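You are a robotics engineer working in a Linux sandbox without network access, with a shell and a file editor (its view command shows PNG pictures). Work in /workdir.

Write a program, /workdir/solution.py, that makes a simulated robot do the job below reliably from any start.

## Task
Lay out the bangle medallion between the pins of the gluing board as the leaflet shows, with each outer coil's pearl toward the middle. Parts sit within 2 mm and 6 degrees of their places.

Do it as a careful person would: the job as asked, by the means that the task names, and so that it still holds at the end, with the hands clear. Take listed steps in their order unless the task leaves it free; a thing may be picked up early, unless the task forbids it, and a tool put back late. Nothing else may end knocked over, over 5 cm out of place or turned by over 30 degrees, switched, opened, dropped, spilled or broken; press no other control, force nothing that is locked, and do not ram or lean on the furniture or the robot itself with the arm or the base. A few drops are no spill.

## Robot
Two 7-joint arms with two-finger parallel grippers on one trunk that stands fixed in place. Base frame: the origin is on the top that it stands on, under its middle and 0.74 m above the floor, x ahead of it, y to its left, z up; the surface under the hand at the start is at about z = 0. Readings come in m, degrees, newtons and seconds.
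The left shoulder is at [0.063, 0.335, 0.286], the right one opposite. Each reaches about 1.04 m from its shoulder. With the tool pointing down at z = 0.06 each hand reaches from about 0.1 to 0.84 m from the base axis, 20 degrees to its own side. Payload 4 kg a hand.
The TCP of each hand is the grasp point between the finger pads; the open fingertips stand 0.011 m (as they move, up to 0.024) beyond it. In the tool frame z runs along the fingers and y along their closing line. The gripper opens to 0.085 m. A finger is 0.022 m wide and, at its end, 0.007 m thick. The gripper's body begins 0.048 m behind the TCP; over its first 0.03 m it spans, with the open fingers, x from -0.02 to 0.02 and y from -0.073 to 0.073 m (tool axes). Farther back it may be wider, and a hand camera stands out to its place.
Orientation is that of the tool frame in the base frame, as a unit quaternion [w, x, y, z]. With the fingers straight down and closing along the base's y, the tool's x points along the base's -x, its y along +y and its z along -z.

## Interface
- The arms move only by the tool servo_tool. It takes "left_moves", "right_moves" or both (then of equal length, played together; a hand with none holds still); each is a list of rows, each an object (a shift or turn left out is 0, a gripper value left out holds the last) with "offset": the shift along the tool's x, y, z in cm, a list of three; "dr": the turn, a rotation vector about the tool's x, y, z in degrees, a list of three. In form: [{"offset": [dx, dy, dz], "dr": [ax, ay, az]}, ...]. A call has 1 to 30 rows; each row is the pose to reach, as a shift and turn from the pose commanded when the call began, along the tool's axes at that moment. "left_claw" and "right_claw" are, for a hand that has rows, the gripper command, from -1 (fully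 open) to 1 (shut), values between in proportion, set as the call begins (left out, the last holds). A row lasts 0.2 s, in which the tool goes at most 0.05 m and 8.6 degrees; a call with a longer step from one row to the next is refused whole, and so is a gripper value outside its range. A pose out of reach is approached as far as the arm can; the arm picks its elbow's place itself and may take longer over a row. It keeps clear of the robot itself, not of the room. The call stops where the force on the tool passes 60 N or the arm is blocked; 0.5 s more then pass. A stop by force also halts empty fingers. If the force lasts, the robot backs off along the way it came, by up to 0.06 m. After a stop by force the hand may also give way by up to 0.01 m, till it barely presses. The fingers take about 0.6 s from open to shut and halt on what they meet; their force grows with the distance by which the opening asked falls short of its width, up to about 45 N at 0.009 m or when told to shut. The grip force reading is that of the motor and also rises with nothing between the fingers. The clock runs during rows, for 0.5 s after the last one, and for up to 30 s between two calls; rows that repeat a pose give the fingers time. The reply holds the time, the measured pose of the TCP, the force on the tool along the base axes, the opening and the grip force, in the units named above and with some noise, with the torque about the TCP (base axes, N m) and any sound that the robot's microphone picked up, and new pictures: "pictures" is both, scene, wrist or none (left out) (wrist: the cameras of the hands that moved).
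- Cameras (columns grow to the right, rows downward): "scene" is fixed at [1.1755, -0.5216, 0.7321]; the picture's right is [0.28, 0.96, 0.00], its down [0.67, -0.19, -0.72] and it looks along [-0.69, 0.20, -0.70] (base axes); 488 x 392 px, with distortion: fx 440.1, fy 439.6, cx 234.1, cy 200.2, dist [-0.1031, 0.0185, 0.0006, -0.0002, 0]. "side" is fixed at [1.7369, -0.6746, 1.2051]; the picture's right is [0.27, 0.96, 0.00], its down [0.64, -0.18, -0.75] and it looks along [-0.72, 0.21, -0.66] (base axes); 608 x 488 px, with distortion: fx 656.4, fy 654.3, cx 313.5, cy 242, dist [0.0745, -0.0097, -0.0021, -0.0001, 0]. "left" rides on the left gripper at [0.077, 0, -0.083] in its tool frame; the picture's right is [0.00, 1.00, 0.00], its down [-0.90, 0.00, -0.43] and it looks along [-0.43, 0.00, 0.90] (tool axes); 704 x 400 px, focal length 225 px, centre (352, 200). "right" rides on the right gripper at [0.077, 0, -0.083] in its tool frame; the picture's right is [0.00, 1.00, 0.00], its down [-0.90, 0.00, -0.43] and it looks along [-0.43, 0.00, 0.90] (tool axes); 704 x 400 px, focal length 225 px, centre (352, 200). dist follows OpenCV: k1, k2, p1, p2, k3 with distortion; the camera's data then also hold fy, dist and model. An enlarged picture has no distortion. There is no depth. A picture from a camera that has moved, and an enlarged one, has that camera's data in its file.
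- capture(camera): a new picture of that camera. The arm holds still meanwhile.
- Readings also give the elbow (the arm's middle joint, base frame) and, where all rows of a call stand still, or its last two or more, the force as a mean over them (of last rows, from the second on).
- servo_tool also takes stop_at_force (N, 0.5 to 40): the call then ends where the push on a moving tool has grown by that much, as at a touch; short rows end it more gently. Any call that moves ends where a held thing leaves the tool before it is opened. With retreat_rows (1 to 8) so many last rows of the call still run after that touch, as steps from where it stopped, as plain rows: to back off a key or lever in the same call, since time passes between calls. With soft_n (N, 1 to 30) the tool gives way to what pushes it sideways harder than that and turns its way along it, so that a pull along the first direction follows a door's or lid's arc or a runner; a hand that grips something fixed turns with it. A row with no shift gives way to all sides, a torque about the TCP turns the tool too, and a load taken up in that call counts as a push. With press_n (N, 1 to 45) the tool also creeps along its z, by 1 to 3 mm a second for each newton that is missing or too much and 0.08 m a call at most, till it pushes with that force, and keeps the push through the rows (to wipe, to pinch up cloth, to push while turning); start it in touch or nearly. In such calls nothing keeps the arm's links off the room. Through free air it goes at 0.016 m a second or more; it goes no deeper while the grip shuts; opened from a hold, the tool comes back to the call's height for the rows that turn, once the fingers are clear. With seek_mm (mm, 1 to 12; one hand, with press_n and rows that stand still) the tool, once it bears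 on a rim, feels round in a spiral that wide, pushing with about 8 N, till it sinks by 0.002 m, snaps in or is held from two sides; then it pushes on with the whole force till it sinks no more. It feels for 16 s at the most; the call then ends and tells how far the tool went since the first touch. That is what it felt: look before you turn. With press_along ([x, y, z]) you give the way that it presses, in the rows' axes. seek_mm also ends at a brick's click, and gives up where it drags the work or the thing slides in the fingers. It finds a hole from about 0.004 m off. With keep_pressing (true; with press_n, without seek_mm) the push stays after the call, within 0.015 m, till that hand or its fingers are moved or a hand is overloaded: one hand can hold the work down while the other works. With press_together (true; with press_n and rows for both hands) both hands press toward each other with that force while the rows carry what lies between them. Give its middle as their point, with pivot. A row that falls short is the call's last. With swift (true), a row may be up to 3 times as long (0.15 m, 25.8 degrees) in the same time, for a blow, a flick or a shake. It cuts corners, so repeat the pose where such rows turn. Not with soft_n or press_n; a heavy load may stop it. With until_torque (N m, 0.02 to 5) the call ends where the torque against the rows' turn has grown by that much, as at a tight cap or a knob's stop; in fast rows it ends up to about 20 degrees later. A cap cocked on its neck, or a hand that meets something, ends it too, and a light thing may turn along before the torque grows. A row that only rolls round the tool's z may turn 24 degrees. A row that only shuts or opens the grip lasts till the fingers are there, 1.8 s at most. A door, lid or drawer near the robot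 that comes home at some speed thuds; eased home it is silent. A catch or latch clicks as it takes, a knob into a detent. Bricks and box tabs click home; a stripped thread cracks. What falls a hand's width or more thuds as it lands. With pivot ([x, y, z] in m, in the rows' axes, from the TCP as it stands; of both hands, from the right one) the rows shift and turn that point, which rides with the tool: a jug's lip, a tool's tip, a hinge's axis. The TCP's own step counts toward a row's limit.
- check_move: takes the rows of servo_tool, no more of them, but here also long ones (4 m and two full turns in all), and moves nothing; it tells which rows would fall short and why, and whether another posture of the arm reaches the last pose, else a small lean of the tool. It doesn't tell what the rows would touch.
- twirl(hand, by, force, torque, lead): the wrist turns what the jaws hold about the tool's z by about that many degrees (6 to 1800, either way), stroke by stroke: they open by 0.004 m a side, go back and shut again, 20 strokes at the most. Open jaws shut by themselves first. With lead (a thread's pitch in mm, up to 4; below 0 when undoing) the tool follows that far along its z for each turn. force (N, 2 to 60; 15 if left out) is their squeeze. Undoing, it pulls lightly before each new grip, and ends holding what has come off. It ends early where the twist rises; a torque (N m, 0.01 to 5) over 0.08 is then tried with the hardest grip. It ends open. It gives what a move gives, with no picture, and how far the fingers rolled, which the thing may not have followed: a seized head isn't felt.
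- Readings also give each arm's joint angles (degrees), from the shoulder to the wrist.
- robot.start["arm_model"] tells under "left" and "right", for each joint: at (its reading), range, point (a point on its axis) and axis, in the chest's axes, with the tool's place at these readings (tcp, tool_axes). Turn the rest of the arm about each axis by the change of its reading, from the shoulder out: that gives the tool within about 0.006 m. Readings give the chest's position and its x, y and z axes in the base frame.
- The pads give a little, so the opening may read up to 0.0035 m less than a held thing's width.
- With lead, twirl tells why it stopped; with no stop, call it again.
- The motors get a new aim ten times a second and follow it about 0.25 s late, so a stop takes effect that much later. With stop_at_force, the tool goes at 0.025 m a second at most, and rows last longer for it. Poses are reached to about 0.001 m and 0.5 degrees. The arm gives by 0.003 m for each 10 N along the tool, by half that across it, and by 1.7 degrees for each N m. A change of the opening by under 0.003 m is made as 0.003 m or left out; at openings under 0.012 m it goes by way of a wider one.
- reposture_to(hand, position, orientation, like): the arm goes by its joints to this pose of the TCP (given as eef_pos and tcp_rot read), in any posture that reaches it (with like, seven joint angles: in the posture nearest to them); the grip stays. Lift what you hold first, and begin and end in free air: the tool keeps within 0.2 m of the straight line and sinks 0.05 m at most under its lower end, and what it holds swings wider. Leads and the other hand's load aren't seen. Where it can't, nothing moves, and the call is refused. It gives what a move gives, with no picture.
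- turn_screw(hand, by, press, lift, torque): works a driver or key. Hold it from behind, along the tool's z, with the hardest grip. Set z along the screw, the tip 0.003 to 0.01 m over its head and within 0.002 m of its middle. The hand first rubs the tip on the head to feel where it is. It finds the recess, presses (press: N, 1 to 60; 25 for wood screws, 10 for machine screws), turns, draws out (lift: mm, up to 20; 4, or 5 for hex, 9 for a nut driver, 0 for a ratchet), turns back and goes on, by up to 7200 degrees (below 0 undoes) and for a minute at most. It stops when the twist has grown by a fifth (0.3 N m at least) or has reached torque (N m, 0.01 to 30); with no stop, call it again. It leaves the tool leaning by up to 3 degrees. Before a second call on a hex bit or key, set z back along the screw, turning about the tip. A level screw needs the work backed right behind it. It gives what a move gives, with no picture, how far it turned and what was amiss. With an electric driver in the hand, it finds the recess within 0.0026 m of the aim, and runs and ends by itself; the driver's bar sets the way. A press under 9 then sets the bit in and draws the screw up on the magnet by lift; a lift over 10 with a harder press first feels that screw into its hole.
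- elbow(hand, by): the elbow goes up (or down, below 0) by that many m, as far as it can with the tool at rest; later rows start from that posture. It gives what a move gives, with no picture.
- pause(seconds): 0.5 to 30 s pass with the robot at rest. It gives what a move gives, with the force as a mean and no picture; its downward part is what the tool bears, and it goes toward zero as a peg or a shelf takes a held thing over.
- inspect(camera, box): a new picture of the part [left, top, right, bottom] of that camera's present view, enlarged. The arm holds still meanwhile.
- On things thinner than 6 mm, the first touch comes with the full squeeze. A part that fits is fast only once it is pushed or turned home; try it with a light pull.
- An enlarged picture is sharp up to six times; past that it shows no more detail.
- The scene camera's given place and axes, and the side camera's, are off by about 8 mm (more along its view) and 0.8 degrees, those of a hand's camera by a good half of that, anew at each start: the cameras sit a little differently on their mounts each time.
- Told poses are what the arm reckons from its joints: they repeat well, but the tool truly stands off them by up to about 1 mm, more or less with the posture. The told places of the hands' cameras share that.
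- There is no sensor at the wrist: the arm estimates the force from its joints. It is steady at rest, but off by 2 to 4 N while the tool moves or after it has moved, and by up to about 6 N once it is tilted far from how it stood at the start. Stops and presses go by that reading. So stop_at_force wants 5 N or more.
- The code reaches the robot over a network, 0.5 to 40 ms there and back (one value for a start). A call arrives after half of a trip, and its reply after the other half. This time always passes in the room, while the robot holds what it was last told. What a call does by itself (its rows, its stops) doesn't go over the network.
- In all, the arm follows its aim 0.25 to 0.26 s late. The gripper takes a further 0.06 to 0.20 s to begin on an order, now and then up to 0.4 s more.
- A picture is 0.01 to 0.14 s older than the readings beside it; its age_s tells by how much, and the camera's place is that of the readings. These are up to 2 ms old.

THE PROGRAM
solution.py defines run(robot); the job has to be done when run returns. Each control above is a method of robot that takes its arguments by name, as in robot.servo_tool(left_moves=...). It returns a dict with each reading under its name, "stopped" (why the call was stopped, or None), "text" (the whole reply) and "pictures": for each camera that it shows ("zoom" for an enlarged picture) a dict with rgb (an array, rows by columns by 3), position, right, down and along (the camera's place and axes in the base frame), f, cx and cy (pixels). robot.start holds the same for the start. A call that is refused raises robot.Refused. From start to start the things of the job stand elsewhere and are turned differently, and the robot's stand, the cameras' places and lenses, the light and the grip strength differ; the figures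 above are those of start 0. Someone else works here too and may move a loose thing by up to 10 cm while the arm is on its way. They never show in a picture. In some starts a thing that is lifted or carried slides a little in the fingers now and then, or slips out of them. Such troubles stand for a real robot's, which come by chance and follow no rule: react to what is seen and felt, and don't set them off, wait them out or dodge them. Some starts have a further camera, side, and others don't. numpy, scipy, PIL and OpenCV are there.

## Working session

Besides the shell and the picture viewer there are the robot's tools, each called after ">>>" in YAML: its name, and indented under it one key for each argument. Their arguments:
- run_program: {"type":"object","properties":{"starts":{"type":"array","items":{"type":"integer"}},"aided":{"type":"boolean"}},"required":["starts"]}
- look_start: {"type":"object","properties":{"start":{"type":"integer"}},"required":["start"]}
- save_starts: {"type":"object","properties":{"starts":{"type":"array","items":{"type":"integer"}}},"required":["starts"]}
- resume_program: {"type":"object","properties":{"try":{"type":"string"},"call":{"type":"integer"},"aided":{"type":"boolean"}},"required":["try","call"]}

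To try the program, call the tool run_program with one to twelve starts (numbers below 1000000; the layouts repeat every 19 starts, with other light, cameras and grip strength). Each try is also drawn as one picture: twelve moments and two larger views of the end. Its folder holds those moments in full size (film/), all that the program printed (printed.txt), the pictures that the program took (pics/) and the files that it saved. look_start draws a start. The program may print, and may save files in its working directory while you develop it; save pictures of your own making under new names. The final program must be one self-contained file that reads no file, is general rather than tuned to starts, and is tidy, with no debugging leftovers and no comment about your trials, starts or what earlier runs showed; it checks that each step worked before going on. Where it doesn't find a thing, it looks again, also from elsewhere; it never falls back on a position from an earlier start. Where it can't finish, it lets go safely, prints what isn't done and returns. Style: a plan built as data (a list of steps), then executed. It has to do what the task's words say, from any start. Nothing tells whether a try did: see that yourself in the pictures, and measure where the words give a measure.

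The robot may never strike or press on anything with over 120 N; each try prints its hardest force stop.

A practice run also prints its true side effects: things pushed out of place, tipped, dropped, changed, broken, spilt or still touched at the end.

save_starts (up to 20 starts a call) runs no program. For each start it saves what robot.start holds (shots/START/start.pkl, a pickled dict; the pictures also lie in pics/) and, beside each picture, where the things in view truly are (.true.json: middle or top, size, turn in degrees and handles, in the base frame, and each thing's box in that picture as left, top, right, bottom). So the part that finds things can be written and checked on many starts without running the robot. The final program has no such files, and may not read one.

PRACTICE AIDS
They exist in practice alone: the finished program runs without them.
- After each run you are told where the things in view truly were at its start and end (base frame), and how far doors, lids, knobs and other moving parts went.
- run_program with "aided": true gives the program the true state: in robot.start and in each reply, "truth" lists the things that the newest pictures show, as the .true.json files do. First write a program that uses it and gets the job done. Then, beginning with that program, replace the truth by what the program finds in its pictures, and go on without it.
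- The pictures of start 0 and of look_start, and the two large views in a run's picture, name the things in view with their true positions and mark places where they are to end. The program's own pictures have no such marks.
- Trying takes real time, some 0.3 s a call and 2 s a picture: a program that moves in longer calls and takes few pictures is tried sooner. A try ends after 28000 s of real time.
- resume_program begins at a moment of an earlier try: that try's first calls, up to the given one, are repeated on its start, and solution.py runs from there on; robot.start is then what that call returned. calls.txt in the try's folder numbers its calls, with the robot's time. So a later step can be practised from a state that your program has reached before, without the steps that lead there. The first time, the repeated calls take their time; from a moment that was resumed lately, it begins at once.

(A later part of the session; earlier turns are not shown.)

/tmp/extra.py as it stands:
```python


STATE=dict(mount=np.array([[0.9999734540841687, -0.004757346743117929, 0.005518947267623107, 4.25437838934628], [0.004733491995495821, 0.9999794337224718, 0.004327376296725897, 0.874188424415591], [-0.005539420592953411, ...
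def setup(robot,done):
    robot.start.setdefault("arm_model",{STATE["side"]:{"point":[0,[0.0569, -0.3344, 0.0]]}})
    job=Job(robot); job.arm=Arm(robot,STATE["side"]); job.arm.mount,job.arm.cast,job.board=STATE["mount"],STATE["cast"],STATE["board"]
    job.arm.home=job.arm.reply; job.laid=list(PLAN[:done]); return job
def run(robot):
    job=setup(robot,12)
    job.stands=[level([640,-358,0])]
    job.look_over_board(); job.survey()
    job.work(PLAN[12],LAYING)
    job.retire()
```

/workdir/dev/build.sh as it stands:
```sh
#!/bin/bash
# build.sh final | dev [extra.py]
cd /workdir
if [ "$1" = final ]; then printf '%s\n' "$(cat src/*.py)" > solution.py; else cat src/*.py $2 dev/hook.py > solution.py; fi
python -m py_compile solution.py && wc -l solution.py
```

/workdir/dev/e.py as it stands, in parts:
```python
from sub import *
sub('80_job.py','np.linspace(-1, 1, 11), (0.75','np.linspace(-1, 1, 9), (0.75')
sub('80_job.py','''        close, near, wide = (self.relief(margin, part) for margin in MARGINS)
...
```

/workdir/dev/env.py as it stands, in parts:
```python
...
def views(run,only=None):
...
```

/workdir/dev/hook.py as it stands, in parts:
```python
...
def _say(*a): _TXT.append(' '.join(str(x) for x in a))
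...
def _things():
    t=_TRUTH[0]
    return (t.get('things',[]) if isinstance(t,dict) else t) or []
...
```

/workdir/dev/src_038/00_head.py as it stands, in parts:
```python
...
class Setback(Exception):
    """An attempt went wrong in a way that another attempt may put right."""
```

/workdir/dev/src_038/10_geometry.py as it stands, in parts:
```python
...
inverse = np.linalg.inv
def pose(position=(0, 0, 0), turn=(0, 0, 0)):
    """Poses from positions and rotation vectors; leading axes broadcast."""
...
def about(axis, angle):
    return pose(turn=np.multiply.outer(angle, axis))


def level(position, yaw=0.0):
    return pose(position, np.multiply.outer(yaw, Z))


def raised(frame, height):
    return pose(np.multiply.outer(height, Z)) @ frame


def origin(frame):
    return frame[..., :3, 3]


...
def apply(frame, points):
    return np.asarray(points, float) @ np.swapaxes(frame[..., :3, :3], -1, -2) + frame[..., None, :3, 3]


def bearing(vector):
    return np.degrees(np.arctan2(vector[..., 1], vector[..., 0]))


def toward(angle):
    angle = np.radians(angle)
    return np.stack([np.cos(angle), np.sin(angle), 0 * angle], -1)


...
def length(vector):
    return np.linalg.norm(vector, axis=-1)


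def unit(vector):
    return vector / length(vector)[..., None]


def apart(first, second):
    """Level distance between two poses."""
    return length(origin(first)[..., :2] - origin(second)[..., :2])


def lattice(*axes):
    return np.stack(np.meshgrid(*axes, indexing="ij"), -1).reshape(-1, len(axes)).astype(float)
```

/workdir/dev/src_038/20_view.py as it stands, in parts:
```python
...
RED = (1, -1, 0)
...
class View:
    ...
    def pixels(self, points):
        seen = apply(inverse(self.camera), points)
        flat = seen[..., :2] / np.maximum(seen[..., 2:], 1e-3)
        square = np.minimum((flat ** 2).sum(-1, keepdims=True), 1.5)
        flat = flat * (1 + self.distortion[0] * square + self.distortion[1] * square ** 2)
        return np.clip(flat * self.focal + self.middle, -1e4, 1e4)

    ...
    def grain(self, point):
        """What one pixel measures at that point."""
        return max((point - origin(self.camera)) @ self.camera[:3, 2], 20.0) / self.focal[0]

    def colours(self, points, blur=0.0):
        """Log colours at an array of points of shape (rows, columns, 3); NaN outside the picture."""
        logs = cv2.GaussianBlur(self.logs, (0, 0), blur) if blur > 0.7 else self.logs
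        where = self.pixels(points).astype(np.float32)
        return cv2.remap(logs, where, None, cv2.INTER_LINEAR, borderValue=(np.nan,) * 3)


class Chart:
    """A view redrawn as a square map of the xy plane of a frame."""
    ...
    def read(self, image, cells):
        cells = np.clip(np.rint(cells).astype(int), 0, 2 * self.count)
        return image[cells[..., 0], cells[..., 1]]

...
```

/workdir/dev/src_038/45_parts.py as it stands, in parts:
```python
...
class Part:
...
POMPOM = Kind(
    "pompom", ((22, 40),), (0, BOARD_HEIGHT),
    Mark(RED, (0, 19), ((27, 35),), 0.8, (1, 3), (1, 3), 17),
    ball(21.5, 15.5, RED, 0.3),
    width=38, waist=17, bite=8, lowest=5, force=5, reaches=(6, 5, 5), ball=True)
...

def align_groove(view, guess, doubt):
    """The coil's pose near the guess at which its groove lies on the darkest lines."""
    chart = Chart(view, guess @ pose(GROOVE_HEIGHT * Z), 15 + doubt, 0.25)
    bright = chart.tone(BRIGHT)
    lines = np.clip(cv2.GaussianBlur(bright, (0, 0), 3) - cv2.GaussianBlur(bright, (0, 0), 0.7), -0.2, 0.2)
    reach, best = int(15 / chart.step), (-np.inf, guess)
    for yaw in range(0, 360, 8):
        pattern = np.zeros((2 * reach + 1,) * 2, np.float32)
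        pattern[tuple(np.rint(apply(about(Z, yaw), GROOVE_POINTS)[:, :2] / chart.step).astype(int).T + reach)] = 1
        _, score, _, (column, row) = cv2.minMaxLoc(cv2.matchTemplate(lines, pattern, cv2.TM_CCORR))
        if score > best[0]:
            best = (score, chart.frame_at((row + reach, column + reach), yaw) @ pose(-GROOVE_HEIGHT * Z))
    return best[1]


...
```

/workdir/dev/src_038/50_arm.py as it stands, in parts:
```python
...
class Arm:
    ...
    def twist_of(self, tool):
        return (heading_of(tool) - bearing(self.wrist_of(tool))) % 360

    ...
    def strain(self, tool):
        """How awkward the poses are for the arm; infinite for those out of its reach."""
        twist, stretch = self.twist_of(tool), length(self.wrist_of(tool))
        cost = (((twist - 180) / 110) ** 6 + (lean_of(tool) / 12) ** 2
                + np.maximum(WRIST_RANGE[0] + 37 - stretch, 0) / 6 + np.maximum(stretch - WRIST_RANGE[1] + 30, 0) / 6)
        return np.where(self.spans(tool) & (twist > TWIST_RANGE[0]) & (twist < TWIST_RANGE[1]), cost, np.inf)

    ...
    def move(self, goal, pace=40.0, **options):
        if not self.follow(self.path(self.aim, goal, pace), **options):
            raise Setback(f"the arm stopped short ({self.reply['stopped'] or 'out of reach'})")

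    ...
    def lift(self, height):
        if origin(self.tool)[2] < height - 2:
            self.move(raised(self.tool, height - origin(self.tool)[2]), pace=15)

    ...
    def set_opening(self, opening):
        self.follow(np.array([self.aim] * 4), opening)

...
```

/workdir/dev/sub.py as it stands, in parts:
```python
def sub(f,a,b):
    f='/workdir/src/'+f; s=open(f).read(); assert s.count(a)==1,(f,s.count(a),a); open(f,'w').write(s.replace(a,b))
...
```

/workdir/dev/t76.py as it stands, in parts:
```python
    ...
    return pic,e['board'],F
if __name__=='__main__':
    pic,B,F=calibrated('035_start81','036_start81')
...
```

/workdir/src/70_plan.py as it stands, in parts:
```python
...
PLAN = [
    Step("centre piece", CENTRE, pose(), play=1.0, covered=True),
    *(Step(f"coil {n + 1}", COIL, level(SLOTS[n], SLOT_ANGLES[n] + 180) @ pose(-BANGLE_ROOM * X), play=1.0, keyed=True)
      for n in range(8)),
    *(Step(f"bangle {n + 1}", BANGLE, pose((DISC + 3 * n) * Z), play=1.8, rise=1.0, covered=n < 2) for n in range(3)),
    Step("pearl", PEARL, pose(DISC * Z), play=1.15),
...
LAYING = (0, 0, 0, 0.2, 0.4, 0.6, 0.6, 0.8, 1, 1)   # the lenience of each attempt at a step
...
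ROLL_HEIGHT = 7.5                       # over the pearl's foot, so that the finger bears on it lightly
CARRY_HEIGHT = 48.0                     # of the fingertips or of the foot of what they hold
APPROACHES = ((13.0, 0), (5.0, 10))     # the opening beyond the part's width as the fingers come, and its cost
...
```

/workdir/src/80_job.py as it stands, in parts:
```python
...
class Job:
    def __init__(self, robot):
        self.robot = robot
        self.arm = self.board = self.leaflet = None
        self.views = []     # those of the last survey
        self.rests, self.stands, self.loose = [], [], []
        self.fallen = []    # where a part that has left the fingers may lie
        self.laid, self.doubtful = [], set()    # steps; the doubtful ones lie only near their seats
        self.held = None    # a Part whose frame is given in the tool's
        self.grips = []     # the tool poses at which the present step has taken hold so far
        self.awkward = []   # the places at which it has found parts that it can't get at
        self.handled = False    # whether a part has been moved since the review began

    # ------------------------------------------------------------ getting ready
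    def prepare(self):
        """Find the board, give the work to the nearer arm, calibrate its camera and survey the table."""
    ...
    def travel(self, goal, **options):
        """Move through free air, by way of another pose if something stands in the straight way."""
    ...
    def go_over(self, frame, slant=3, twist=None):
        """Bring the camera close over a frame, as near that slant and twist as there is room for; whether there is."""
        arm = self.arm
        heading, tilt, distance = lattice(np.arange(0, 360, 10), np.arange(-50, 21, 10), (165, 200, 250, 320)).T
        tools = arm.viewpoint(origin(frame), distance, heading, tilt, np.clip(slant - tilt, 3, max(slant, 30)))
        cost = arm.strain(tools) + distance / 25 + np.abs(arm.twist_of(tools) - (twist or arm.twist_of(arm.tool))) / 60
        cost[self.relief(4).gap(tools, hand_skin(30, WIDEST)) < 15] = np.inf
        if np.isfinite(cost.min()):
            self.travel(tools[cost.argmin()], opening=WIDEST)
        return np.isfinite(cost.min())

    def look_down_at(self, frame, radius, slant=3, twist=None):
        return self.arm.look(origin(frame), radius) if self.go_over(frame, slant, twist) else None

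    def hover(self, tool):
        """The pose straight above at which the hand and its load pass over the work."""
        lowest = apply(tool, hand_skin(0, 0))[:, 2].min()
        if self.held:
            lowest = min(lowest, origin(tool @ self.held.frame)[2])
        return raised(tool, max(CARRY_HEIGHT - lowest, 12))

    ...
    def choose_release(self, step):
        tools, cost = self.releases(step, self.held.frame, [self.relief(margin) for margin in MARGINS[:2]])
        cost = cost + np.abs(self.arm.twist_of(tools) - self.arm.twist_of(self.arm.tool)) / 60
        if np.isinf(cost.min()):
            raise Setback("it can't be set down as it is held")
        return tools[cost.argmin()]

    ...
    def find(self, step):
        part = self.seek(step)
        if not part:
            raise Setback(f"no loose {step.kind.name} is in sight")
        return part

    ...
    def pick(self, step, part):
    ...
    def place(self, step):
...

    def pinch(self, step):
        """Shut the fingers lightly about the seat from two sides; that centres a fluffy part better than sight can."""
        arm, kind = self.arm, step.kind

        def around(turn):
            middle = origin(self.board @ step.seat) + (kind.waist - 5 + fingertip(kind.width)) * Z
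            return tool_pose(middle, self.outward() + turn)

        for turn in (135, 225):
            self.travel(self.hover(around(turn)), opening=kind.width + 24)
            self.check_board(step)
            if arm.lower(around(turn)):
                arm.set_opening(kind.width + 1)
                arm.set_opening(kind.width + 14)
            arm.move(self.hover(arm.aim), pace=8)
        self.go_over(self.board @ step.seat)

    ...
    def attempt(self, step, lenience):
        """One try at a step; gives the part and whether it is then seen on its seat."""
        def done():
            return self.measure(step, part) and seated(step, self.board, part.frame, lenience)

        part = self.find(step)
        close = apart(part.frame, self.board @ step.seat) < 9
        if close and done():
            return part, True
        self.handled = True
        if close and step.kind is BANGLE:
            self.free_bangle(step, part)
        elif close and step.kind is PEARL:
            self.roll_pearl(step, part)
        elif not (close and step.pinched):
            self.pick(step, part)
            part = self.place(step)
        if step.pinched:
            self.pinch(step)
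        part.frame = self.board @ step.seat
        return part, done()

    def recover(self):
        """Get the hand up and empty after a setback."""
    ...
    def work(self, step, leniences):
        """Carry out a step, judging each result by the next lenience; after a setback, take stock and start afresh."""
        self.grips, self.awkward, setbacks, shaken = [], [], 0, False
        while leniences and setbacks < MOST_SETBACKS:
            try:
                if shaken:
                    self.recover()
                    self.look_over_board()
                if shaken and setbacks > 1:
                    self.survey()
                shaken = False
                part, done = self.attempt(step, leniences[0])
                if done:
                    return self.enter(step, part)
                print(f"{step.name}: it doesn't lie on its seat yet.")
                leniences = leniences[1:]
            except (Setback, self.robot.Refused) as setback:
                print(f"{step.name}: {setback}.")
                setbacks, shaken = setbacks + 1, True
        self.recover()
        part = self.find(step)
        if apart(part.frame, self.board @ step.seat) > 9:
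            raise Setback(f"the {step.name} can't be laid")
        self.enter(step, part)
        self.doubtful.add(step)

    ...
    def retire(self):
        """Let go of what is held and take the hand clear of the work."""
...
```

>>> run_program:
  starts: [91,84,81,94]
  aided: true

```text
start 91: the program ran to its end; ended at 293 s after 275 calls; force stops 0; side effects: none; picture: runs/043_start91/film.png
truly, at the start (base frame, m): pink centre piece middle [0.473, -0.239, 0.006], turned 173.0 degrees; pearl coil middle [0.662, -0.47, 0.005], turned -61.0 degrees; pearl coil middle [0.741, -0.489, 0.005], turned -166.0 degrees; pearl coil middle [0.626, -0.512, 0.005], turned -122.0 degrees; pearl coil middle [0.718, -0.549, 0.005], turned 6.0 degrees; pearl coil middle [0.575, -0.548, 0.005], turned 84.0 degrees; pearl coil middle [0.647, -0.595, 0.005], turned -110.0 degrees; pearl coil middle [0.526, -0.593, 0.005], turned 118.0 degrees; pearl coil middle [0.589, -0.689, 0.005], turned 28.0 degrees; thin bangle middle [0.373, -0.186, 0.018], turned 138.0 degrees; thin bangle middle [0.307, -0.259, 0.018], turned 138.0 degrees; thin bangle middle [0.241, -0.331, 0.018], turned 138.0 degrees; loose pearl middle [0.417, -0.342, 0.017], turned 131.0 degrees; hanging ring middle [0.31, -0.396, 0.004], turned 135.0 degrees; tight pompom middle [0.219, -0.45, 0.017], turned -161.0 degrees; gluing board middle [0.497, -0.451, 0.016], turned 135.0 degrees
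truly, at the end (base frame, m): pink centre piece middle [0.473, -0.239, 0.006], turned 173.0 degrees; pearl coil middle [0.662, -0.47, 0.005], turned -61.0 degrees; pearl coil middle [0.741, -0.489, 0.005], turned -166.0 degrees; pearl coil middle [0.626, -0.512, 0.005], turned -122.0 degrees; pearl coil middle [0.718, -0.549, 0.005], turned 6.0 degrees; pearl coil middle [0.575, -0.548, 0.005], turned 84.0 degrees; pearl coil middle [0.647, -0.595, 0.005], turned -110.0 degrees; pearl coil middle [0.526, -0.593, 0.005], turned 118.0 degrees; pearl coil middle [0.589, -0.689, 0.005], turned 28.0 degrees; thin bangle middle [0.373, -0.186, 0.018], turned 138.0 degrees; thin bangle middle [0.307, -0.259, 0.018], turned 138.0 degrees; thin bangle middle [0.241, -0.331, 0.018], turned 138.0 degrees; loose pearl middle [0.417, -0.342, 0.017], turned 131.0 degrees; hanging ring middle [0.31, -0.396, 0.004], turned 135.0 degrees; tight pompom middle [0.556, -0.388, 0.035], turned -64.0 degrees; gluing board middle [0.497, -0.451, 0.016], turned 135.0 degrees
way 185 0 [0.558, -0.39, 0.035]
way -167 55 [0.554, -0.387, 0.038]
way -175 78 [0.557, -0.389, 0.037]
way -175 101 [0.557, -0.389, 0.036]
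way -175 123 [0.556, -0.388, 0.036]
way -174 147 [0.559, -0.388, 0.036]
way 168 180 [0.556, -0.388, 0.035]
real 171 s, 85 pictures

start 84: the program ran to its end; ended at 353 s after 284 calls; force stops 0; side effects: none; picture: runs/043_start84/film.png
truly, at the start (base frame, m): pink centre piece middle [0.268, 0.479, 0.006], turned -44.0 degrees; pearl coil middle [0.509, 0.628, 0.005], turned 32.0 degrees; pearl coil middle [0.631, 0.688, 0.005], turned -110.0 degrees; pearl coil middle [0.544, 0.562, 0.005], turned -41.0 degrees; pearl coil middle [0.58, 0.602, 0.005], turned 79.0 degrees; pearl coil middle [0.591, 0.526, 0.005], turned 164.0 degrees; pearl coil middle [0.674, 0.616, 0.005], turned 13.0 degrees; pearl coil middle [0.692, 0.46, 0.005], turned -135.0 degrees; pearl coil middle [0.662, 0.532, 0.005], turned 133.0 degrees; thin bangle middle [0.257, 0.343, 0.018], turned -137.0 degrees; thin bangle middle [0.324, 0.271, 0.018], turned -137.0 degrees; thin bangle middle [0.391, 0.2, 0.018], turned -137.0 degrees; loose pearl middle [0.415, 0.348, 0.017], turned -127.0 degrees; hanging ring middle [0.377, 0.608, 0.004], turned 164.0 degrees; tight pompom middle [0.46, 0.278, 0.017], turned 56.0 degrees; gluing board middle [0.487, 0.461, 0.016], turned -135.0 degrees
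truly, at the end (base frame, m): pink centre piece middle [0.268, 0.479, 0.006], turned -44.0 degrees; pearl coil middle [0.509, 0.628, 0.005], turned 32.0 degrees; pearl coil middle [0.631, 0.688, 0.005], turned -110.0 degrees; pearl coil middle [0.544, 0.562, 0.005], turned -41.0 degrees; pearl coil middle [0.58, 0.602, 0.005], turned 79.0 degrees; pearl coil middle [0.591, 0.526, 0.005], turned 164.0 degrees; pearl coil middle [0.674, 0.616, 0.005], turned 13.0 degrees; pearl coil middle [0.692, 0.46, 0.005], turned -135.0 degrees; pearl coil middle [0.662, 0.532, 0.005], turned 133.0 degrees; thin bangle middle [0.257, 0.343, 0.018], turned -137.0 degrees; thin bangle middle [0.324, 0.271, 0.018], turned -137.0 degrees; thin bangle middle [0.391, 0.2, 0.018], turned -137.0 degrees; loose pearl middle [0.415, 0.348, 0.017], turned -127.0 degrees; hanging ring middle [0.377, 0.608, 0.004], turned 164.0 degrees; tight pompom middle [0.425, 0.521, 0.035], turned 15.0 degrees; gluing board middle [0.487, 0.461, 0.016], turned -135.0 degrees
way 116 0 [0.426, 0.522, 0.035]
way 139 55 [0.425, 0.523, 0.038]
way 155 78 [0.425, 0.522, 0.037]
way 170 101 [0.428, 0.521, 0.036]
way 178 123 [0.426, 0.522, 0.036]
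way -175 147 [0.426, 0.522, 0.036]
way 176 180 [0.425, 0.521, 0.035]
real 186 s, 86 pictures

start 81: the program ran to its end; ended at 352 s after 286 calls; force stops 0; side effects: none; picture: runs/043_start81/film.png
truly, at the start (base frame, m): pink centre piece middle [0.302, 0.409, 0.006], turned -66.0 degrees; pearl coil middle [0.509, 0.624, 0.005], turned 48.0 degrees; pearl coil middle [0.589, 0.66, 0.005], turned -70.0 degrees; pearl coil middle [0.537, 0.574, 0.005], turned -34.0 degrees; pearl coil middle [0.622, 0.613, 0.005], turned 44.0 degrees; pearl coil middle [0.605, 0.519, 0.005], turned 162.0 degrees; pearl coil middle [0.744, 0.447, 0.005], turned -34.0 degrees; pearl coil middle [0.663, 0.323, 0.005], turned -156.0 degrees; pearl coil middle [0.709, 0.505, 0.005], turned 130.0 degrees; thin bangle middle [0.287, 0.283, 0.018], turned -132.0 degrees; thin bangle middle [0.359, 0.217, 0.018], turned -132.0 degrees; thin bangle middle [0.431, 0.151, 0.018], turned -132.0 degrees; loose pearl middle [0.432, 0.317, 0.017], turned -129.0 degrees; hanging ring middle [0.439, 0.595, 0.004], turned -53.0 degrees; tight pompom middle [0.537, 0.211, 0.017], turned -80.0 degrees; bangle rest middle [0.359, 0.217, 0.008], turned -132.0 degrees
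truly, at the end (base frame, m): pink centre piece middle [0.302, 0.409, 0.006], turned -66.0 degrees; pearl coil middle [0.509, 0.624, 0.005], turned 48.0 degrees; pearl coil middle [0.589, 0.66, 0.005], turned -70.0 degrees; pearl coil middle [0.537, 0.574, 0.005], turned -34.0 degrees; pearl coil middle [0.622, 0.613, 0.005], turned 44.0 degrees; pearl coil middle [0.605, 0.519, 0.005], turned 162.0 degrees; pearl coil middle [0.744, 0.447, 0.005], turned -34.0 degrees; pearl coil middle [0.663, 0.323, 0.005], turned -156.0 degrees; pearl coil middle [0.709, 0.505, 0.005], turned 130.0 degrees; thin bangle middle [0.287, 0.283, 0.018], turned -132.0 degrees; thin bangle middle [0.359, 0.217, 0.018], turned -132.0 degrees; thin bangle middle [0.431, 0.151, 0.018], turned -132.0 degrees; loose pearl middle [0.432, 0.317, 0.017], turned -129.0 degrees; hanging ring middle [0.439, 0.595, 0.004], turned -53.0 degrees; tight pompom middle [0.461, 0.484, 0.035], turned -54.0 degrees; gluing board middle [0.522, 0.426, 0.016], turned -135.0 degrees
way 211 0 [0.462, 0.486, 0.035]
way -127 55 [0.465, 0.483, 0.038]
way -134 78 [0.465, 0.485, 0.037]
way -141 101 [0.464, 0.484, 0.036]
way -149 123 [0.463, 0.485, 0.036]
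way -156 147 [0.462, 0.484, 0.036]
way -160 180 [0.461, 0.484, 0.035]
real 185 s, 85 pictures

start 94: the program ran to its end; ended at 357 s after 298 calls; force stops 0; side effects: none; picture: runs/043_start94/film.png
truly, at the start (base frame, m): pink centre piece middle [0.306, 0.448, 0.006], turned -119.0 degrees; pearl coil middle [0.404, 0.621, 0.005], turned 23.0 degrees; pearl coil middle [0.532, 0.678, 0.005], turned -133.0 degrees; pearl coil middle [0.536, 0.587, 0.005], turned -40.0 degrees; pearl coil middle [0.601, 0.669, 0.005], turned 47.0 degrees; pearl coil middle [0.501, 0.627, 0.005], turned -165.0 degrees; pearl coil middle [0.6, 0.557, 0.005], turned -16.0 degrees; pearl coil middle [0.668, 0.484, 0.005], turned -135.0 degrees; pearl coil middle [0.672, 0.566, 0.005], turned 97.0 degrees; thin bangle middle [0.237, 0.339, 0.018], turned -134.0 degrees; thin bangle middle [0.307, 0.271, 0.018], turned -134.0 degrees; thin bangle middle [0.377, 0.202, 0.018], turned -134.0 degrees; loose pearl middle [0.323, 0.351, 0.017], turned -162.0 degrees; hanging ring middle [0.39, 0.379, 0.004], turned -51.0 degrees; tight pompom middle [0.461, 0.247, 0.017], turned -20.0 degrees; gluing board middle [0.487, 0.461, 0.016], turned -135.0 degrees
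truly, at the end (base frame, m): pink centre piece middle [0.306, 0.448, 0.006], turned -119.0 degrees; pearl coil middle [0.404, 0.621, 0.005], turned 23.0 degrees; pearl coil middle [0.532, 0.678, 0.005], turned -133.0 degrees; pearl coil middle [0.536, 0.587, 0.005], turned -40.0 degrees; pearl coil middle [0.601, 0.669, 0.005], turned 47.0 degrees; pearl coil middle [0.501, 0.627, 0.005], turned -165.0 degrees; pearl coil middle [0.6, 0.557, 0.005], turned -16.0 degrees; pearl coil middle [0.668, 0.484, 0.005], turned -135.0 degrees; pearl coil middle [0.672, 0.566, 0.005], turned 97.0 degrees; thin bangle middle [0.237, 0.339, 0.018], turned -134.0 degrees; thin bangle middle [0.307, 0.271, 0.018], turned -134.0 degrees; thin bangle middle [0.377, 0.202, 0.018], turned -134.0 degrees; loose pearl middle [0.323, 0.351, 0.017], turned -162.0 degrees; hanging ring middle [0.39, 0.379, 0.004], turned -51.0 degrees; tight pompom middle [0.425, 0.522, 0.035], turned 156.0 degrees; gluing board middle [0.487, 0.461, 0.016], turned -135.0 degrees
way 196 0 [0.426, 0.522, 0.035]
way 158 55 [0.424, 0.524, 0.038]
way 173 78 [0.426, 0.522, 0.037]
way -180 101 [0.427, 0.523, 0.036]
way -173 123 [0.425, 0.523, 0.036]
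way -165 147 [0.427, 0.523, 0.036]
way 172 180 [0.425, 0.522, 0.035]
real 190 s, 85 pictures
```

```bash
cd /workdir/dev; cat > t96.py <<'EOF'
from env import *
def sets():
    S=[]
    for run in sorted(r.split('/')[-1] for r in glob.glob('/workdir/runs/043_*')):
        V=[v for v in views(run,lambda n,e:isinstance(e['step'],dict)) if v is not None]
        for i in range(0,len(V),5):
            g=V[i:i+5]; t=[t for t in g[0].e['truth'] if t['name']=='tight pompom'][0]; s=g[0].e['step']
            f=-pose(turn=t['tilt']*toward(s['way']+90))[:3,2]; S.append((run,g,s['middle'],t['tilt'],f))
    return S
if __name__=='__main__':
    ims=[]
    for run,g,c,tilt,f in sets():
        if tilt not in (55,78): continue
        for v in g:
            ch=Chart(v,pose(origin(-v.camera)+c)@v.camera,26,0.4); im=np.clip((np.exp(ch.logs)-10)*1.8,0,255).astype(np.uint8)[...,::-1].copy()
            s=unit(origin(v.camera)-c); cv2.putText(im,'%d s%.0f f%.2f'%(tilt,np.degrees(np.arccos(s[2])),s@f),(2,12),0,0.4,(255,255,255),1); ims.append(im)
    cv2.imwrite('a.png',np.vstack([np.hstack(ims[i:i+10]) for i in range(0,len(ims),10)]))
EOF
python3 t96.py
```

```text
(no output)
```

View /workdir/dev/a.png

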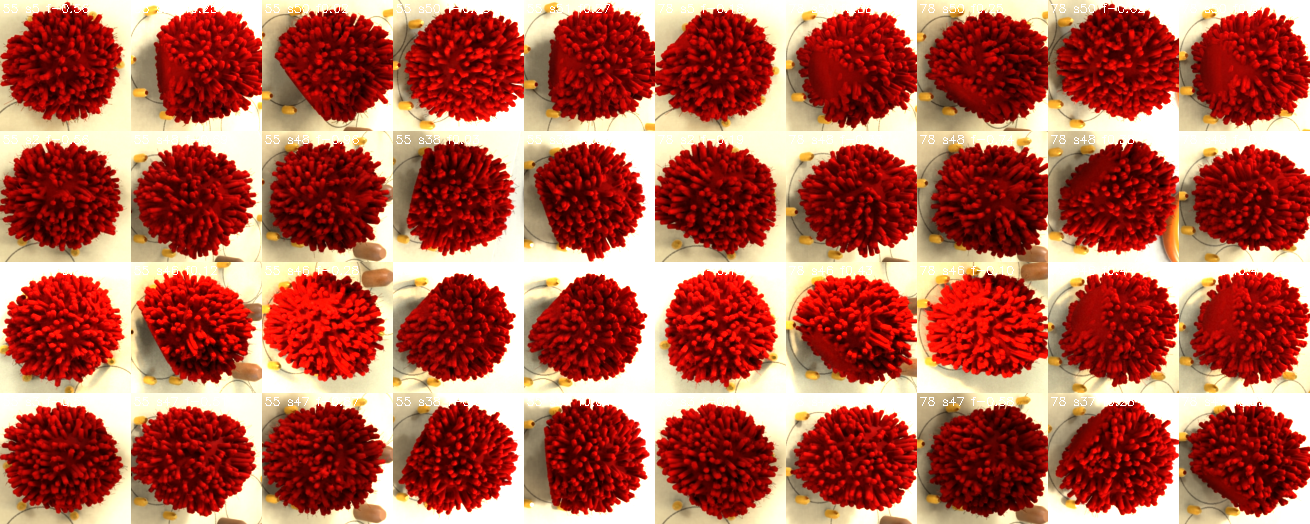

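```bash
cd /workdir/dev; cat > t97.py <<'EOF'
from t96 import *
def bald(views, middle, R=20, half=0.38, lo=-0.1, prior=0.15, thr=0.75, s1=0.4, s2=1.5):
    turn, slope = lattice(np.arange(0, 360, 6), np.arange(0, 133, 6)).T
    frames = level(middle, turn) @ about(Y, slope)
    cap = apply(frames, R * circle_pts(half))
    total, weight = prior, prior
    for view in views:
        redness = view.logs @ np.float32(RED)
        red = np.float32(redness > thr * np.median(view.colours(cap) [..., :2] @ [1, -1]) if thr < 0 else redness > thr)
        fine, coarse = (cv2.GaussianBlur(red * view.logs[..., 0], (0, 0), s / view.grain(middle)) / (cv2.GaussianBlur(red, (0, 0), s / view.grain(middle)) + 1e-3) for s in (s1, s2))
        strands = cv2.remap(np.float32(red * np.abs(fine - coarse)), np.float32(view.pixels(cap)), None, cv2.INTER_LINEAR).mean(1)
        facing = frames[:, :3, 2] @ unit(origin(view.camera) - middle)
        w = np.clip((facing - lo) * 3, 0, 1)
        total = total + w * strands / np.median(strands[facing > 0]); weight = weight + w
    score = total / weight
    return score.min(), frames[score.argmin(), :3, 2]
def circle_pts(half):
    t = np.linspace(-half, half, 11); p = lattice(t, t, [1]); return unit(p[length(p[:, :2]) <= half + 1e-6])
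if __name__=='__main__':
    S=sets()
    for kw in (dict(),dict(thr=1.0),dict(thr=1.0,R=19),dict(thr=1.0,R=21,half=.5),dict(thr=1.0,lo=-0.25),dict(thr=1.0,s1=.25,s2=.8),dict(thr=1.0,s1=.25,s2=.8,lo=-0.25,half=.5,R=20.5)):
        out={}
        for run,g,c,tilt,f in S:
            sc,d=bald(g,c+(2*Z if tilt else 0*Z)*0,**kw); out.setdefault(tilt,[]).append('%.2f/%3.0f'%(sc,np.degrees(np.arccos(np.clip(d@f,-1,1)))))
        print(kw)
        for t in sorted(out): print('  ',t,*out[t])
EOF
python3 t97.py
```

```text
{}
   0 0.47/132 0.60/ 96 0.60/138 0.44/150
   55 0.05/ 16 0.09/ 13 0.05/ 20 0.08/ 17
   78 0.23/ 25 0.14/ 12 0.09/ 18 0.07/  8
   101 0.13/ 16 0.10/ 10 0.09/ 14 0.09/  9
   123 0.27/ 25 0.16/ 13 0.13/ 17 0.18/ 11
   147 0.38/ 16 0.17/ 17 0.30/ 17 0.24/  8
   180 0.28/ 18 0.24/ 18 0.43/ 30 0.40/ 18
{'thr': 1.0}
   0 0.47/132 0.62/102 0.60/138 0.44/150
   55 0.05/ 16 0.08/ 13 0.05/ 20 0.08/ 17
   78 0.21/ 30 0.14/ 13 0.09/ 18 0.07/  8
   101 0.12/ 16 0.10/ 10 0.09/ 14 0.09/  9
   123 0.26/ 19 0.16/ 13 0.13/ 17 0.18/ 11
   147 0.38/ 16 0.17/ 17 0.30/ 13 0.24/  8
   180 0.28/ 18 0.24/ 18 0.42/ 30 0.40/ 18
{'thr': 1.0, 'R': 19}
   0 0.53/138 0.67/ 90 0.58/ 66 0.52/144
   55 0.05/ 16 0.21/  8 0.07/ 16 0.09/ 11
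   78 0.25/ 25 0.18/ 12 0.18/ 18 0.09/  8
   101 0.11/ 16 0.11/  8 0.08/ 14 0.08/  6
   123 0.22/ 24 0.14/  9 0.10/ 13 0.17/  7
   147 0.29/ 13 0.15/ 10 0.25/ 17 0.21/  9
   180 0.29/ 18 0.20/ 24 0.43/ 18 0.39/ 12
{'thr': 1.0, 'R': 21, 'half': 0.5}
   0 0.40/132 0.59/ 96 0.67/144 0.45/ 96
   55 0.05/ 16 0.09/ 11 0.06/ 20 0.08/ 17
   78 0.18/ 33 0.12/130 0.07/ 19 0.08/  8
   101 0.23/ 16 0.09/  4 0.19/ 17 0.16/  6
   123 0.31/ 15 0.25/  4 0.20/138 0.25/  7
   147 0.54/ 20 0.34/ 13 0.51/ 17 0.40/ 12
   180 0.43/  6 0.47/ 24 0.42/ 30 0.57/ 12
{'thr': 1.0, 'lo': -0.25}
   0 0.43/126 0.62/102 0.56/132 0.40/144
   55 0.05/  5 0.07/  5 0.05/ 16 0.07/ 17
   78 0.19/ 32 0.13/130 0.07/ 24 0.07/ 13
   101 0.13/ 19 0.08/ 15 0.09/ 14 0.09/ 14
   123 0.24/ 25 0.14/ 13 0.13/ 17 0.16/ 11
   147 0.38/ 16 0.17/ 17 0.30/ 13 0.24/  8
   180 0.28/ 18 0.24/ 18 0.42/ 42 0.40/ 18
{'thr': 1.0, 's1': 0.25, 's2': 0.8}
   0 0.49/132 0.63/144 0.54/ 96 0.45/144
   55 0.05/ 16 0.08/ 11 0.05/ 20 0.07/ 17
   78 0.17/ 25 0.14/ 12 0.09/ 18 0.07/  8
   101 0.12/ 19 0.10/  8 0.09/ 14 0.09/  9
   123 0.27/ 25 0.14/ 13 0.11/ 17 0.18/ 14
   147 0.39/ 26 0.17/ 17 0.24/ 13 0.23/  8
   180 0.26/ 18 0.22/ 24 0.43/ 24 0.41/ 18
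{'thr': 1.0, 's1': 0.25, 's2': 0.8, 'lo': -0.25, 'half': 0.5, 'R': 20.5}
   0 0.42/132 0.61/138 0.67/ 72 0.46/138
   55 0.05/  7 0.07/  5 0.05/ 12 0.07/ 13
   78 0.22/147 0.13/ 18 0.06/ 24 0.07/ 13
   101 0.22/ 19 0.09/  6 0.16/ 17 0.15/  6
   123 0.30/ 15 0.21/  9 0.21/ 16 0.24/  7
   147 0.52/  4 0.33/ 13 0.39/ 17 0.38/  9
   180 0.39/ 12 0.41/ 24 0.46/  6 0.54/ 12
```

```bash
cd /workdir/dev; cat > t98.py <<'EOF'
from t96 import *
from t97 import circle_pts
def bald(views, middle, R=20, half=0.38, lo=-0.2, prior=0.3, thr=1.0, s1=0.3, s2=1.0, sink=3, top=127, gain=3, p=1):
    turn, slope = lattice(np.arange(0, 360, 6), np.arange(0, top, 6)).T
    frames = level(middle, turn) @ about(Y, slope)
    total, weight = prior, prior
    for view in views:
        facing = frames[:, :3, 2] @ unit(origin(view.camera) - middle)
        cap = apply(frames, np.multiply.outer(R - sink * np.clip(facing, 0, 1), circle_pts(half)))
        red = np.float32(view.logs @ np.float32(RED) > thr)
        fine, coarse = (cv2.GaussianBlur(red * view.logs[..., 0], (0, 0), s / view.grain(middle)) / (cv2.GaussianBlur(red, (0, 0), s / view.grain(middle)) + 1e-3) for s in (s1, s2))
        strands = cv2.remap(np.float32(red * np.abs(fine - coarse)), np.float32(view.pixels(cap)), None, cv2.INTER_LINEAR).mean(1)
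        w = np.clip((facing - lo) * gain, 0, 1)**p
        total = total + w * strands / np.median(strands[facing > 0]); weight = weight + w
    score = total / weight
    return score.min(), frames[score.argmin(), :3, 2]
if __name__=='__main__':
    S=sets()
    for kw in (dict(),dict(sink=5),dict(sink=5,R=19.5),dict(sink=5,half=.5),dict(sink=5,gain=1,prior=.1),dict(sink=7,half=.45),dict(sink=5,half=.45,lo=-.1,gain=5)):
        out={}
        for run,g,c,tilt,f in S:
            sc,d=bald(g,c,**kw); out.setdefault(tilt,[]).append('%.2f/%3.0f'%(sc,np.degrees(np.arccos(np.clip(d@f,-1,1)))))
        print(kw)
        for t in sorted(out): print('  ',t,*out[t])
EOF
python3 t98.py
```

```text
{}
   0 0.51/132 0.65/138 0.56/138 0.43/144
   55 0.09/  7 0.14/  5 0.09/ 16 0.13/ 13
   78 0.20/ 20 0.24/ 18 0.15/ 18 0.13/ 13
   101 0.12/ 11 0.12/ 15 0.09/  5 0.10/  6
   123 0.16/ 16 0.12/  9 0.11/ 13 0.15/ 11
   147 0.24/ 13 0.13/  7 0.16/ 14 0.17/  3
   180 0.25/ 24 0.19/ 24 0.41/ 30 0.33/ 12
{'sink': 5}
   0 0.52/132 0.65/138 0.56/132 0.47/138
   55 0.09/ 15 0.14/  5 0.10/ 16 0.13/ 11
   78 0.19/ 14 0.25/ 18 0.16/ 24 0.14/ 13
   101 0.11/  3 0.11/ 11 0.09/  5 0.09/  6
   123 0.10/  9 0.10/  4 0.11/ 15 0.10/  5
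   147 0.15/  7 0.10/ 10 0.16/ 21 0.11/  9
   180 0.21/ 12 0.19/ 30 0.26/ 12 0.16/ 12
{'sink': 5, 'R': 19.5}
   0 0.54/132 0.67/138 0.59/ 60 0.54/138
   55 0.09/ 15 0.21/  5 0.11/ 12 0.15/  9
   78 0.20/ 18 0.28/ 18 0.20/ 13 0.15/ 13
   101 0.12/  9 0.11/ 14 0.09/  5 0.09/  8
   123 0.09/ 14 0.09/  3 0.11/  3 0.10/  5
   147 0.11/ 11 0.10/  3 0.15/  4 0.11/  9
   180 0.15/ 12 0.19/  6 0.20/ 12 0.12/  6
{'sink': 5, 'half': 0.5}
   0 0.54/126 0.68/138 0.61/132 0.52/138
   55 0.09/ 10 0.22/  8 0.12/ 12 0.15/  9
   78 0.23/ 14 0.27/ 18 0.24/ 26 0.16/ 13
   101 0.13/  3 0.13/ 11 0.10/  5 0.10/  8
   123 0.13/  9 0.12/  3 0.12/ 10 0.14/  3
   147 0.18/ 10 0.12/  4 0.17/ 14 0.13/  6
   180 0.29/  0 0.27/ 30 0.36/ 12 0.22/ 12
{'sink': 5, 'gain': 1, 'prior': 0.1}
   0 0.59/132 0.66/ 90 0.57/ 66 0.53/ 90
   55 0.07/ 16 0.14/  5 0.09/ 16 0.12/ 11
   78 0.16/ 14 0.24/ 18 0.16/ 13 0.12/  8
   101 0.08/ 11 0.09/ 15 0.07/  7 0.07/  6
   123 0.07/  9 0.07/  4 0.07/  5 0.08/  5
   147 0.11/  7 0.07/  3 0.11/ 14 0.07/  3
   180 0.18/ 12 0.15/ 24 0.22/ 12 0.13/ 12
{'sink': 7, 'half': 0.45}
   0 0.56/126 0.67/138 0.56/132 0.54/138
   55 0.09/ 10 0.20/  8 0.11/ 12 0.15/  9
   78 0.20/ 18 0.27/ 18 0.19/ 13 0.17/ 13
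   101 0.12/ 10 0.12/  7 0.09/  5 0.09/  8
   123 0.09/ 15 0.10/  3 0.11/  5 0.09/  5
   147 0.10/  4 0.09/ 15 0.13/  3 0.10/  9
   180 0.11/  6 0.13/  6 0.14/ 12 0.09/  6
{'sink': 5, 'half': 0.45, 'lo': -0.1, 'gain': 5}
   0 0.56/126 0.69/138 0.58/138 0.51/144
   55 0.09/ 10 0.18/  8 0.10/ 12 0.14/  9
   78 0.21/ 14 0.25/ 18 0.19/ 24 0.14/ 13
   101 0.12/  3 0.13/ 11 0.09/  5 0.10/  8
   123 0.11/ 14 0.11/  3 0.11/ 15 0.13/  3
   147 0.16/ 10 0.11/  4 0.16/ 17 0.13/ 10
   180 0.26/  6 0.24/ 30 0.32/ 12 0.19/ 12
```

```bash
cd /workdir/dev; python3 - <<'EOF'
from sub import *
sub('80_job.py','''        cost = arm.strain(tools) + distance / 25 + np.abs(arm.twist_of(tools) - (twist or arm.twist_of(arm.tool))) / 60
''','''        astray = np.abs(arm.twist_of(tools) - (twist or arm.twist_of(arm.tool)))
        cost = arm.strain(tools) + distance / 25 + astray / (15 if twist else 60)
''')
sub('80_job.py','''        self.handled = False    # whether a part has been moved since the review began
''','''        self.tumbled = False    # whether its part has fallen, and is one that may then lie on its side or its head
        self.handled = False    # whether a part has been moved since the review began
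''')
sub('80_job.py','''    def pinch(self, step):''','''    def right(self, step):
        """Bring a fallen pompom to its seat and turn it there, hold by hold, till its foot is hidden; gives it."""
        for _ in range(7):
            part, seat = self.find(step), self.board @ step.seat
            if apart(part.frame, seat) < 20:
                middle = pose(origin(part.frame) + POMPOM.waist * Z)
                views = [self.look_down_at(middle, 30, slant, twist) for slant, twist in ALL_ROUND]
                foot = find_foot(filter(None, views), origin(middle))
                if foot is None:
                    self.tumbled = False
                    return part
                lean = min(np.degrees(np.arccos(-foot[2])), WIDEST_TURN)
                part.frame = middle @ about(toward(bearing(foot) - 90), lean) @ pose(-POMPOM.waist * Z)
            self.pick(step, part)
            self.place(replace(step, seat=raised(step.seat, 5))).frame = self.board @ step.seat
            self.arm.move(raised(self.arm.aim, 20), pace=10)
        raise Setback("it doesn't come to stand on its foot")

    def pinch(self, step):''')
sub('80_job.py','''        part = self.find(step)
        close = apart(part.frame, self.board @ step.seat) < 9
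''','''        part = self.right(step) if self.tumbled else self.find(step)
        close = apart(part.frame, self.board @ step.seat) < 9
''')
sub('80_job.py','''            self.held = None
            for tool in trail:''','''            self.held, self.tumbled = None, held.kind is POMPOM
            for tool in trail:''')
sub('80_job.py','''        self.grips, self.awkward, setbacks, shaken = [], [], 0, False''','''        self.grips, self.awkward, self.tumbled, setbacks, shaken = [], [], False, 0, False''')
sub('70_plan.py','''CARRY_HEIGHT = 48.0 ''','''WIDEST_TURN = 80.0                      # about a level axis, in one hold
ALL_ROUND = ((3, None), (48, 55), (48, 135), (48, 225), (48, 305))      # the slants and twists of views from all sides
CARRY_HEIGHT = 48.0 ''')
sub('45_parts.py','''def align_groove(''','''def find_foot(views, middle):
    """The way from a pompom's middle to its flat foot, where no strands stand out; None if the views don't show it."""
    turn, slope = lattice(np.arange(0, 360, 6), np.arange(0, 127, 6)).T
    ways, total, weight = level(middle, turn) @ about(Y, slope), 0.1, np.full(len(turn), 0.1)
    cap = unit(np.vstack([Z + radius * toward(np.arange(0, 360, 3.6 / radius)) for radius in (0.1, 0.2, 0.3, 0.4)]))
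    for view in views:
        red, grain = np.float32(view.logs @ RED > 1), view.grain(middle)
        fine, coarse = (cv2.GaussianBlur(red * view.logs[..., 0], (0, 0), blur / grain)
                        / (cv2.GaussianBlur(red, (0, 0), blur / grain) + 1e-3) for blur in (0.3, 1))
        facing = ways[:, :3, 2] @ unit(origin(view.camera) - middle)
        # Edge on, the foot shows as a gap in the outline; face on, as a smooth patch that lies deeper.
        pixels = view.pixels(apply(ways, np.multiply.outer(20 - 7 * np.maximum(facing, 0), cap)))
        strands = cv2.remap(red * np.abs(fine - coarse), np.float32(pixels), None, cv2.INTER_LINEAR).mean(1)
        say = np.clip(facing + 0.2, 0, 1)
        total, weight = total + say * strands / (np.median(strands[facing > 0]) + 1e-6), weight + say
    roughness = total / weight
    return ways[roughness.argmin(), :3, 2] if roughness.min() < 0.38 else None


def align_groove(''')
EOF
cat > t99.py <<'EOF'
from t96 import *
import inspect,re
src=open('/workdir/src/45_parts.py').read(); src=src[src.index('def find_foot'):src.index('def align_groove')].replace('ways[roughness.argmin(), :3, 2] if roughness.min() < 0.38 else None','roughness.min(), ways[roughness.argmin(), :3, 2]')
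exec(src)
if __name__=='__main__':
  S=sets()
  for sh in (0*Z,2*X,-2*Y,3*Z,-3*Z):
    out={}
    for run,g,c,tilt,f in S:
        t=time.time(); sc,d=find_foot(g,c+sh); out.setdefault(tilt,[]).append('%.2f/%3.0f'%(sc,np.degrees(np.arccos(np.clip(d@f,-1,1)))))
    print(sh,time.time()-t)
    for t in sorted(out): print('  ',t,*out[t])
EOF
python3 t99.py
```

```text
[0. 0. 0.] 0.0608363151550293
   0 0.63/132 0.68/ 90 0.60/ 66 0.61/ 90
   55 0.08/ 15 0.19/  8 0.11/ 12 0.15/  9
   78 0.17/ 18 0.27/ 18 0.15/ 13 0.16/ 13
   101 0.08/  9 0.09/  7 0.07/  1 0.07/  8
   123 0.06/ 14 0.06/  3 0.08/  5 0.07/  5
   147 0.06/  4 0.06/  4 0.10/  3 0.07/  9
   180 0.07/  6 0.10/ 12 0.10/ 12 0.06/  6
[2. 0. 0.] 0.06040811538696289
   0 0.55/ 54 0.61/ 90 0.59/ 54 0.66/ 60
   55 0.08/ 20 0.13/ 13 0.08/ 20 0.11/ 17
   78 0.15/ 18 0.16/ 13 0.10/ 18 0.11/  8
   101 0.08/ 11 0.08/ 19 0.07/ 13 0.07/  9
   123 0.07/ 20 0.07/ 10 0.08/ 16 0.09/ 10
   147 0.08/ 18 0.06/  3 0.11/ 17 0.07/  6
   180 0.09/ 12 0.11/  6 0.13/  6 0.06/ 12
[-0. -2. -0.] 0.0742795467376709
   0 0.54/ 78 0.57/ 84 0.53/ 60 0.48/ 90
   55 0.11/ 10 0.13/ 11 0.11/ 12 0.11/ 13
   78 0.16/ 13 0.24/ 12 0.17/ 13 0.13/ 13
   101 0.08/ 10 0.09/ 11 0.07/  5 0.07/  5
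   123 0.06/ 17 0.07/  7 0.08/  3 0.06/ 10
   147 0.06/ 14 0.06/  5 0.09/ 11 0.06/ 12
   180 0.08/ 12 0.08/ 18 0.10/ 18 0.05/ 18
[0. 0. 3.] 0.06622600555419922
   0 0.54/132 0.62/138 0.60/132 0.51/ 90
   55 0.17/ 15 0.53/  1 0.24/ 10 0.31/  2
   78 0.16/ 13 0.23/ 10 0.14/  5 0.26/  8
   101 0.07/ 10 0.09/ 15 0.07/  5 0.08/ 13
   123 0.10/ 15 0.08/ 17 0.07/ 10 0.11/ 15
   147 0.17/ 17 0.08/ 27 0.09/ 21 0.10/  9
   180 0.09/ 24 0.09/ 24 0.24/ 30 0.15/ 24
[-0. -0. -3.] 0.0697793960571289
   0 0.62/ 66 0.63/ 54 0.59/ 54 0.62/ 90
   55 0.06/ 21 0.11/ 11 0.08/ 20 0.11/ 17
   78 0.18/ 20 0.14/119 0.10/ 19 0.11/  8
   101 0.10/ 11 0.12/ 11 0.08/ 13 0.07/  6
   123 0.07/ 15 0.06/  4 0.09/ 10 0.06/  3
   147 0.05/  4 0.06/  4 0.08/  7 0.05/  3
   180 0.05/  0 0.05/  0 0.05/  6 0.04/  0
```

```bash
cd /workdir/dev; cat > x11.py <<'EOF'


def run(robot):
    job = Job(robot); job.prepare(); step = PLAN[-1]; arm = job.arm
    rng = np.random.default_rng(int(abs(origin(arm.tool)[0]) * 1000))
    def truth():
        t = [t for t in _things() if t['name'] == 'tight pompom']
        return t and (t[0]['tilt'], t[0]['centre'])
    job.work(PLAN[5], LAYING); job.work(step, LAYING)
    for goals in ((55,), (80, 70), (80,), (60, 60, 60), (60, 62), 'drop', 'drop'):
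        job.laid.remove(step); job.loose.append(Part(POMPOM, job.board @ step.seat, True)); _say('== upset', goals)
        way = rng.uniform(0, 360)
        for angle in goals if goals != 'drop' else (80,):
            part = job.find(step); job.grips = []
            middle = origin(part.frame) + 17 * Z
            part.frame = pose(middle, -angle * toward(way + 90)) @ pose(-17 * Z)
            job.pick(step, part); first = job.grips[-1]
            if goals == 'drop':
                job.travel(raised(pose((-75, 0, 0)) @ job.hover(job.choose_release(step)), 15)); arm.set_opening(60); job.recover(); break
            let_go = job.let_go; last = []
            job.let_go = lambda landing: (last.append(arm.tool), let_go(landing))[1]
            job.place(replace(step, seat=raised(step.seat, 5))).frame = job.board @ step.seat; job.let_go = let_go; arm.lift(95)
            way = bearing((last[0] @ inverse(first) @ pose(turn=20 * toward(way + 90)))[:3, 2])
        find, seen, attempt = job.find, [], job.attempt
        job.find = lambda s: (find(s), seen.append(truth()[0]))[0]
        def once(*a):
            job.tumbled, job.attempt = True, attempt
            return attempt(*a)
        job.attempt = once
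        job.work(step, LAYING); job.find = find
        print(goals, 'tilts', seen, 'end', truth(), 'doubtful' * len(job.doubtful))
    job.retire()
EOF
./build.sh dev dev/x11.py
```

```text
1713 solution.py
```

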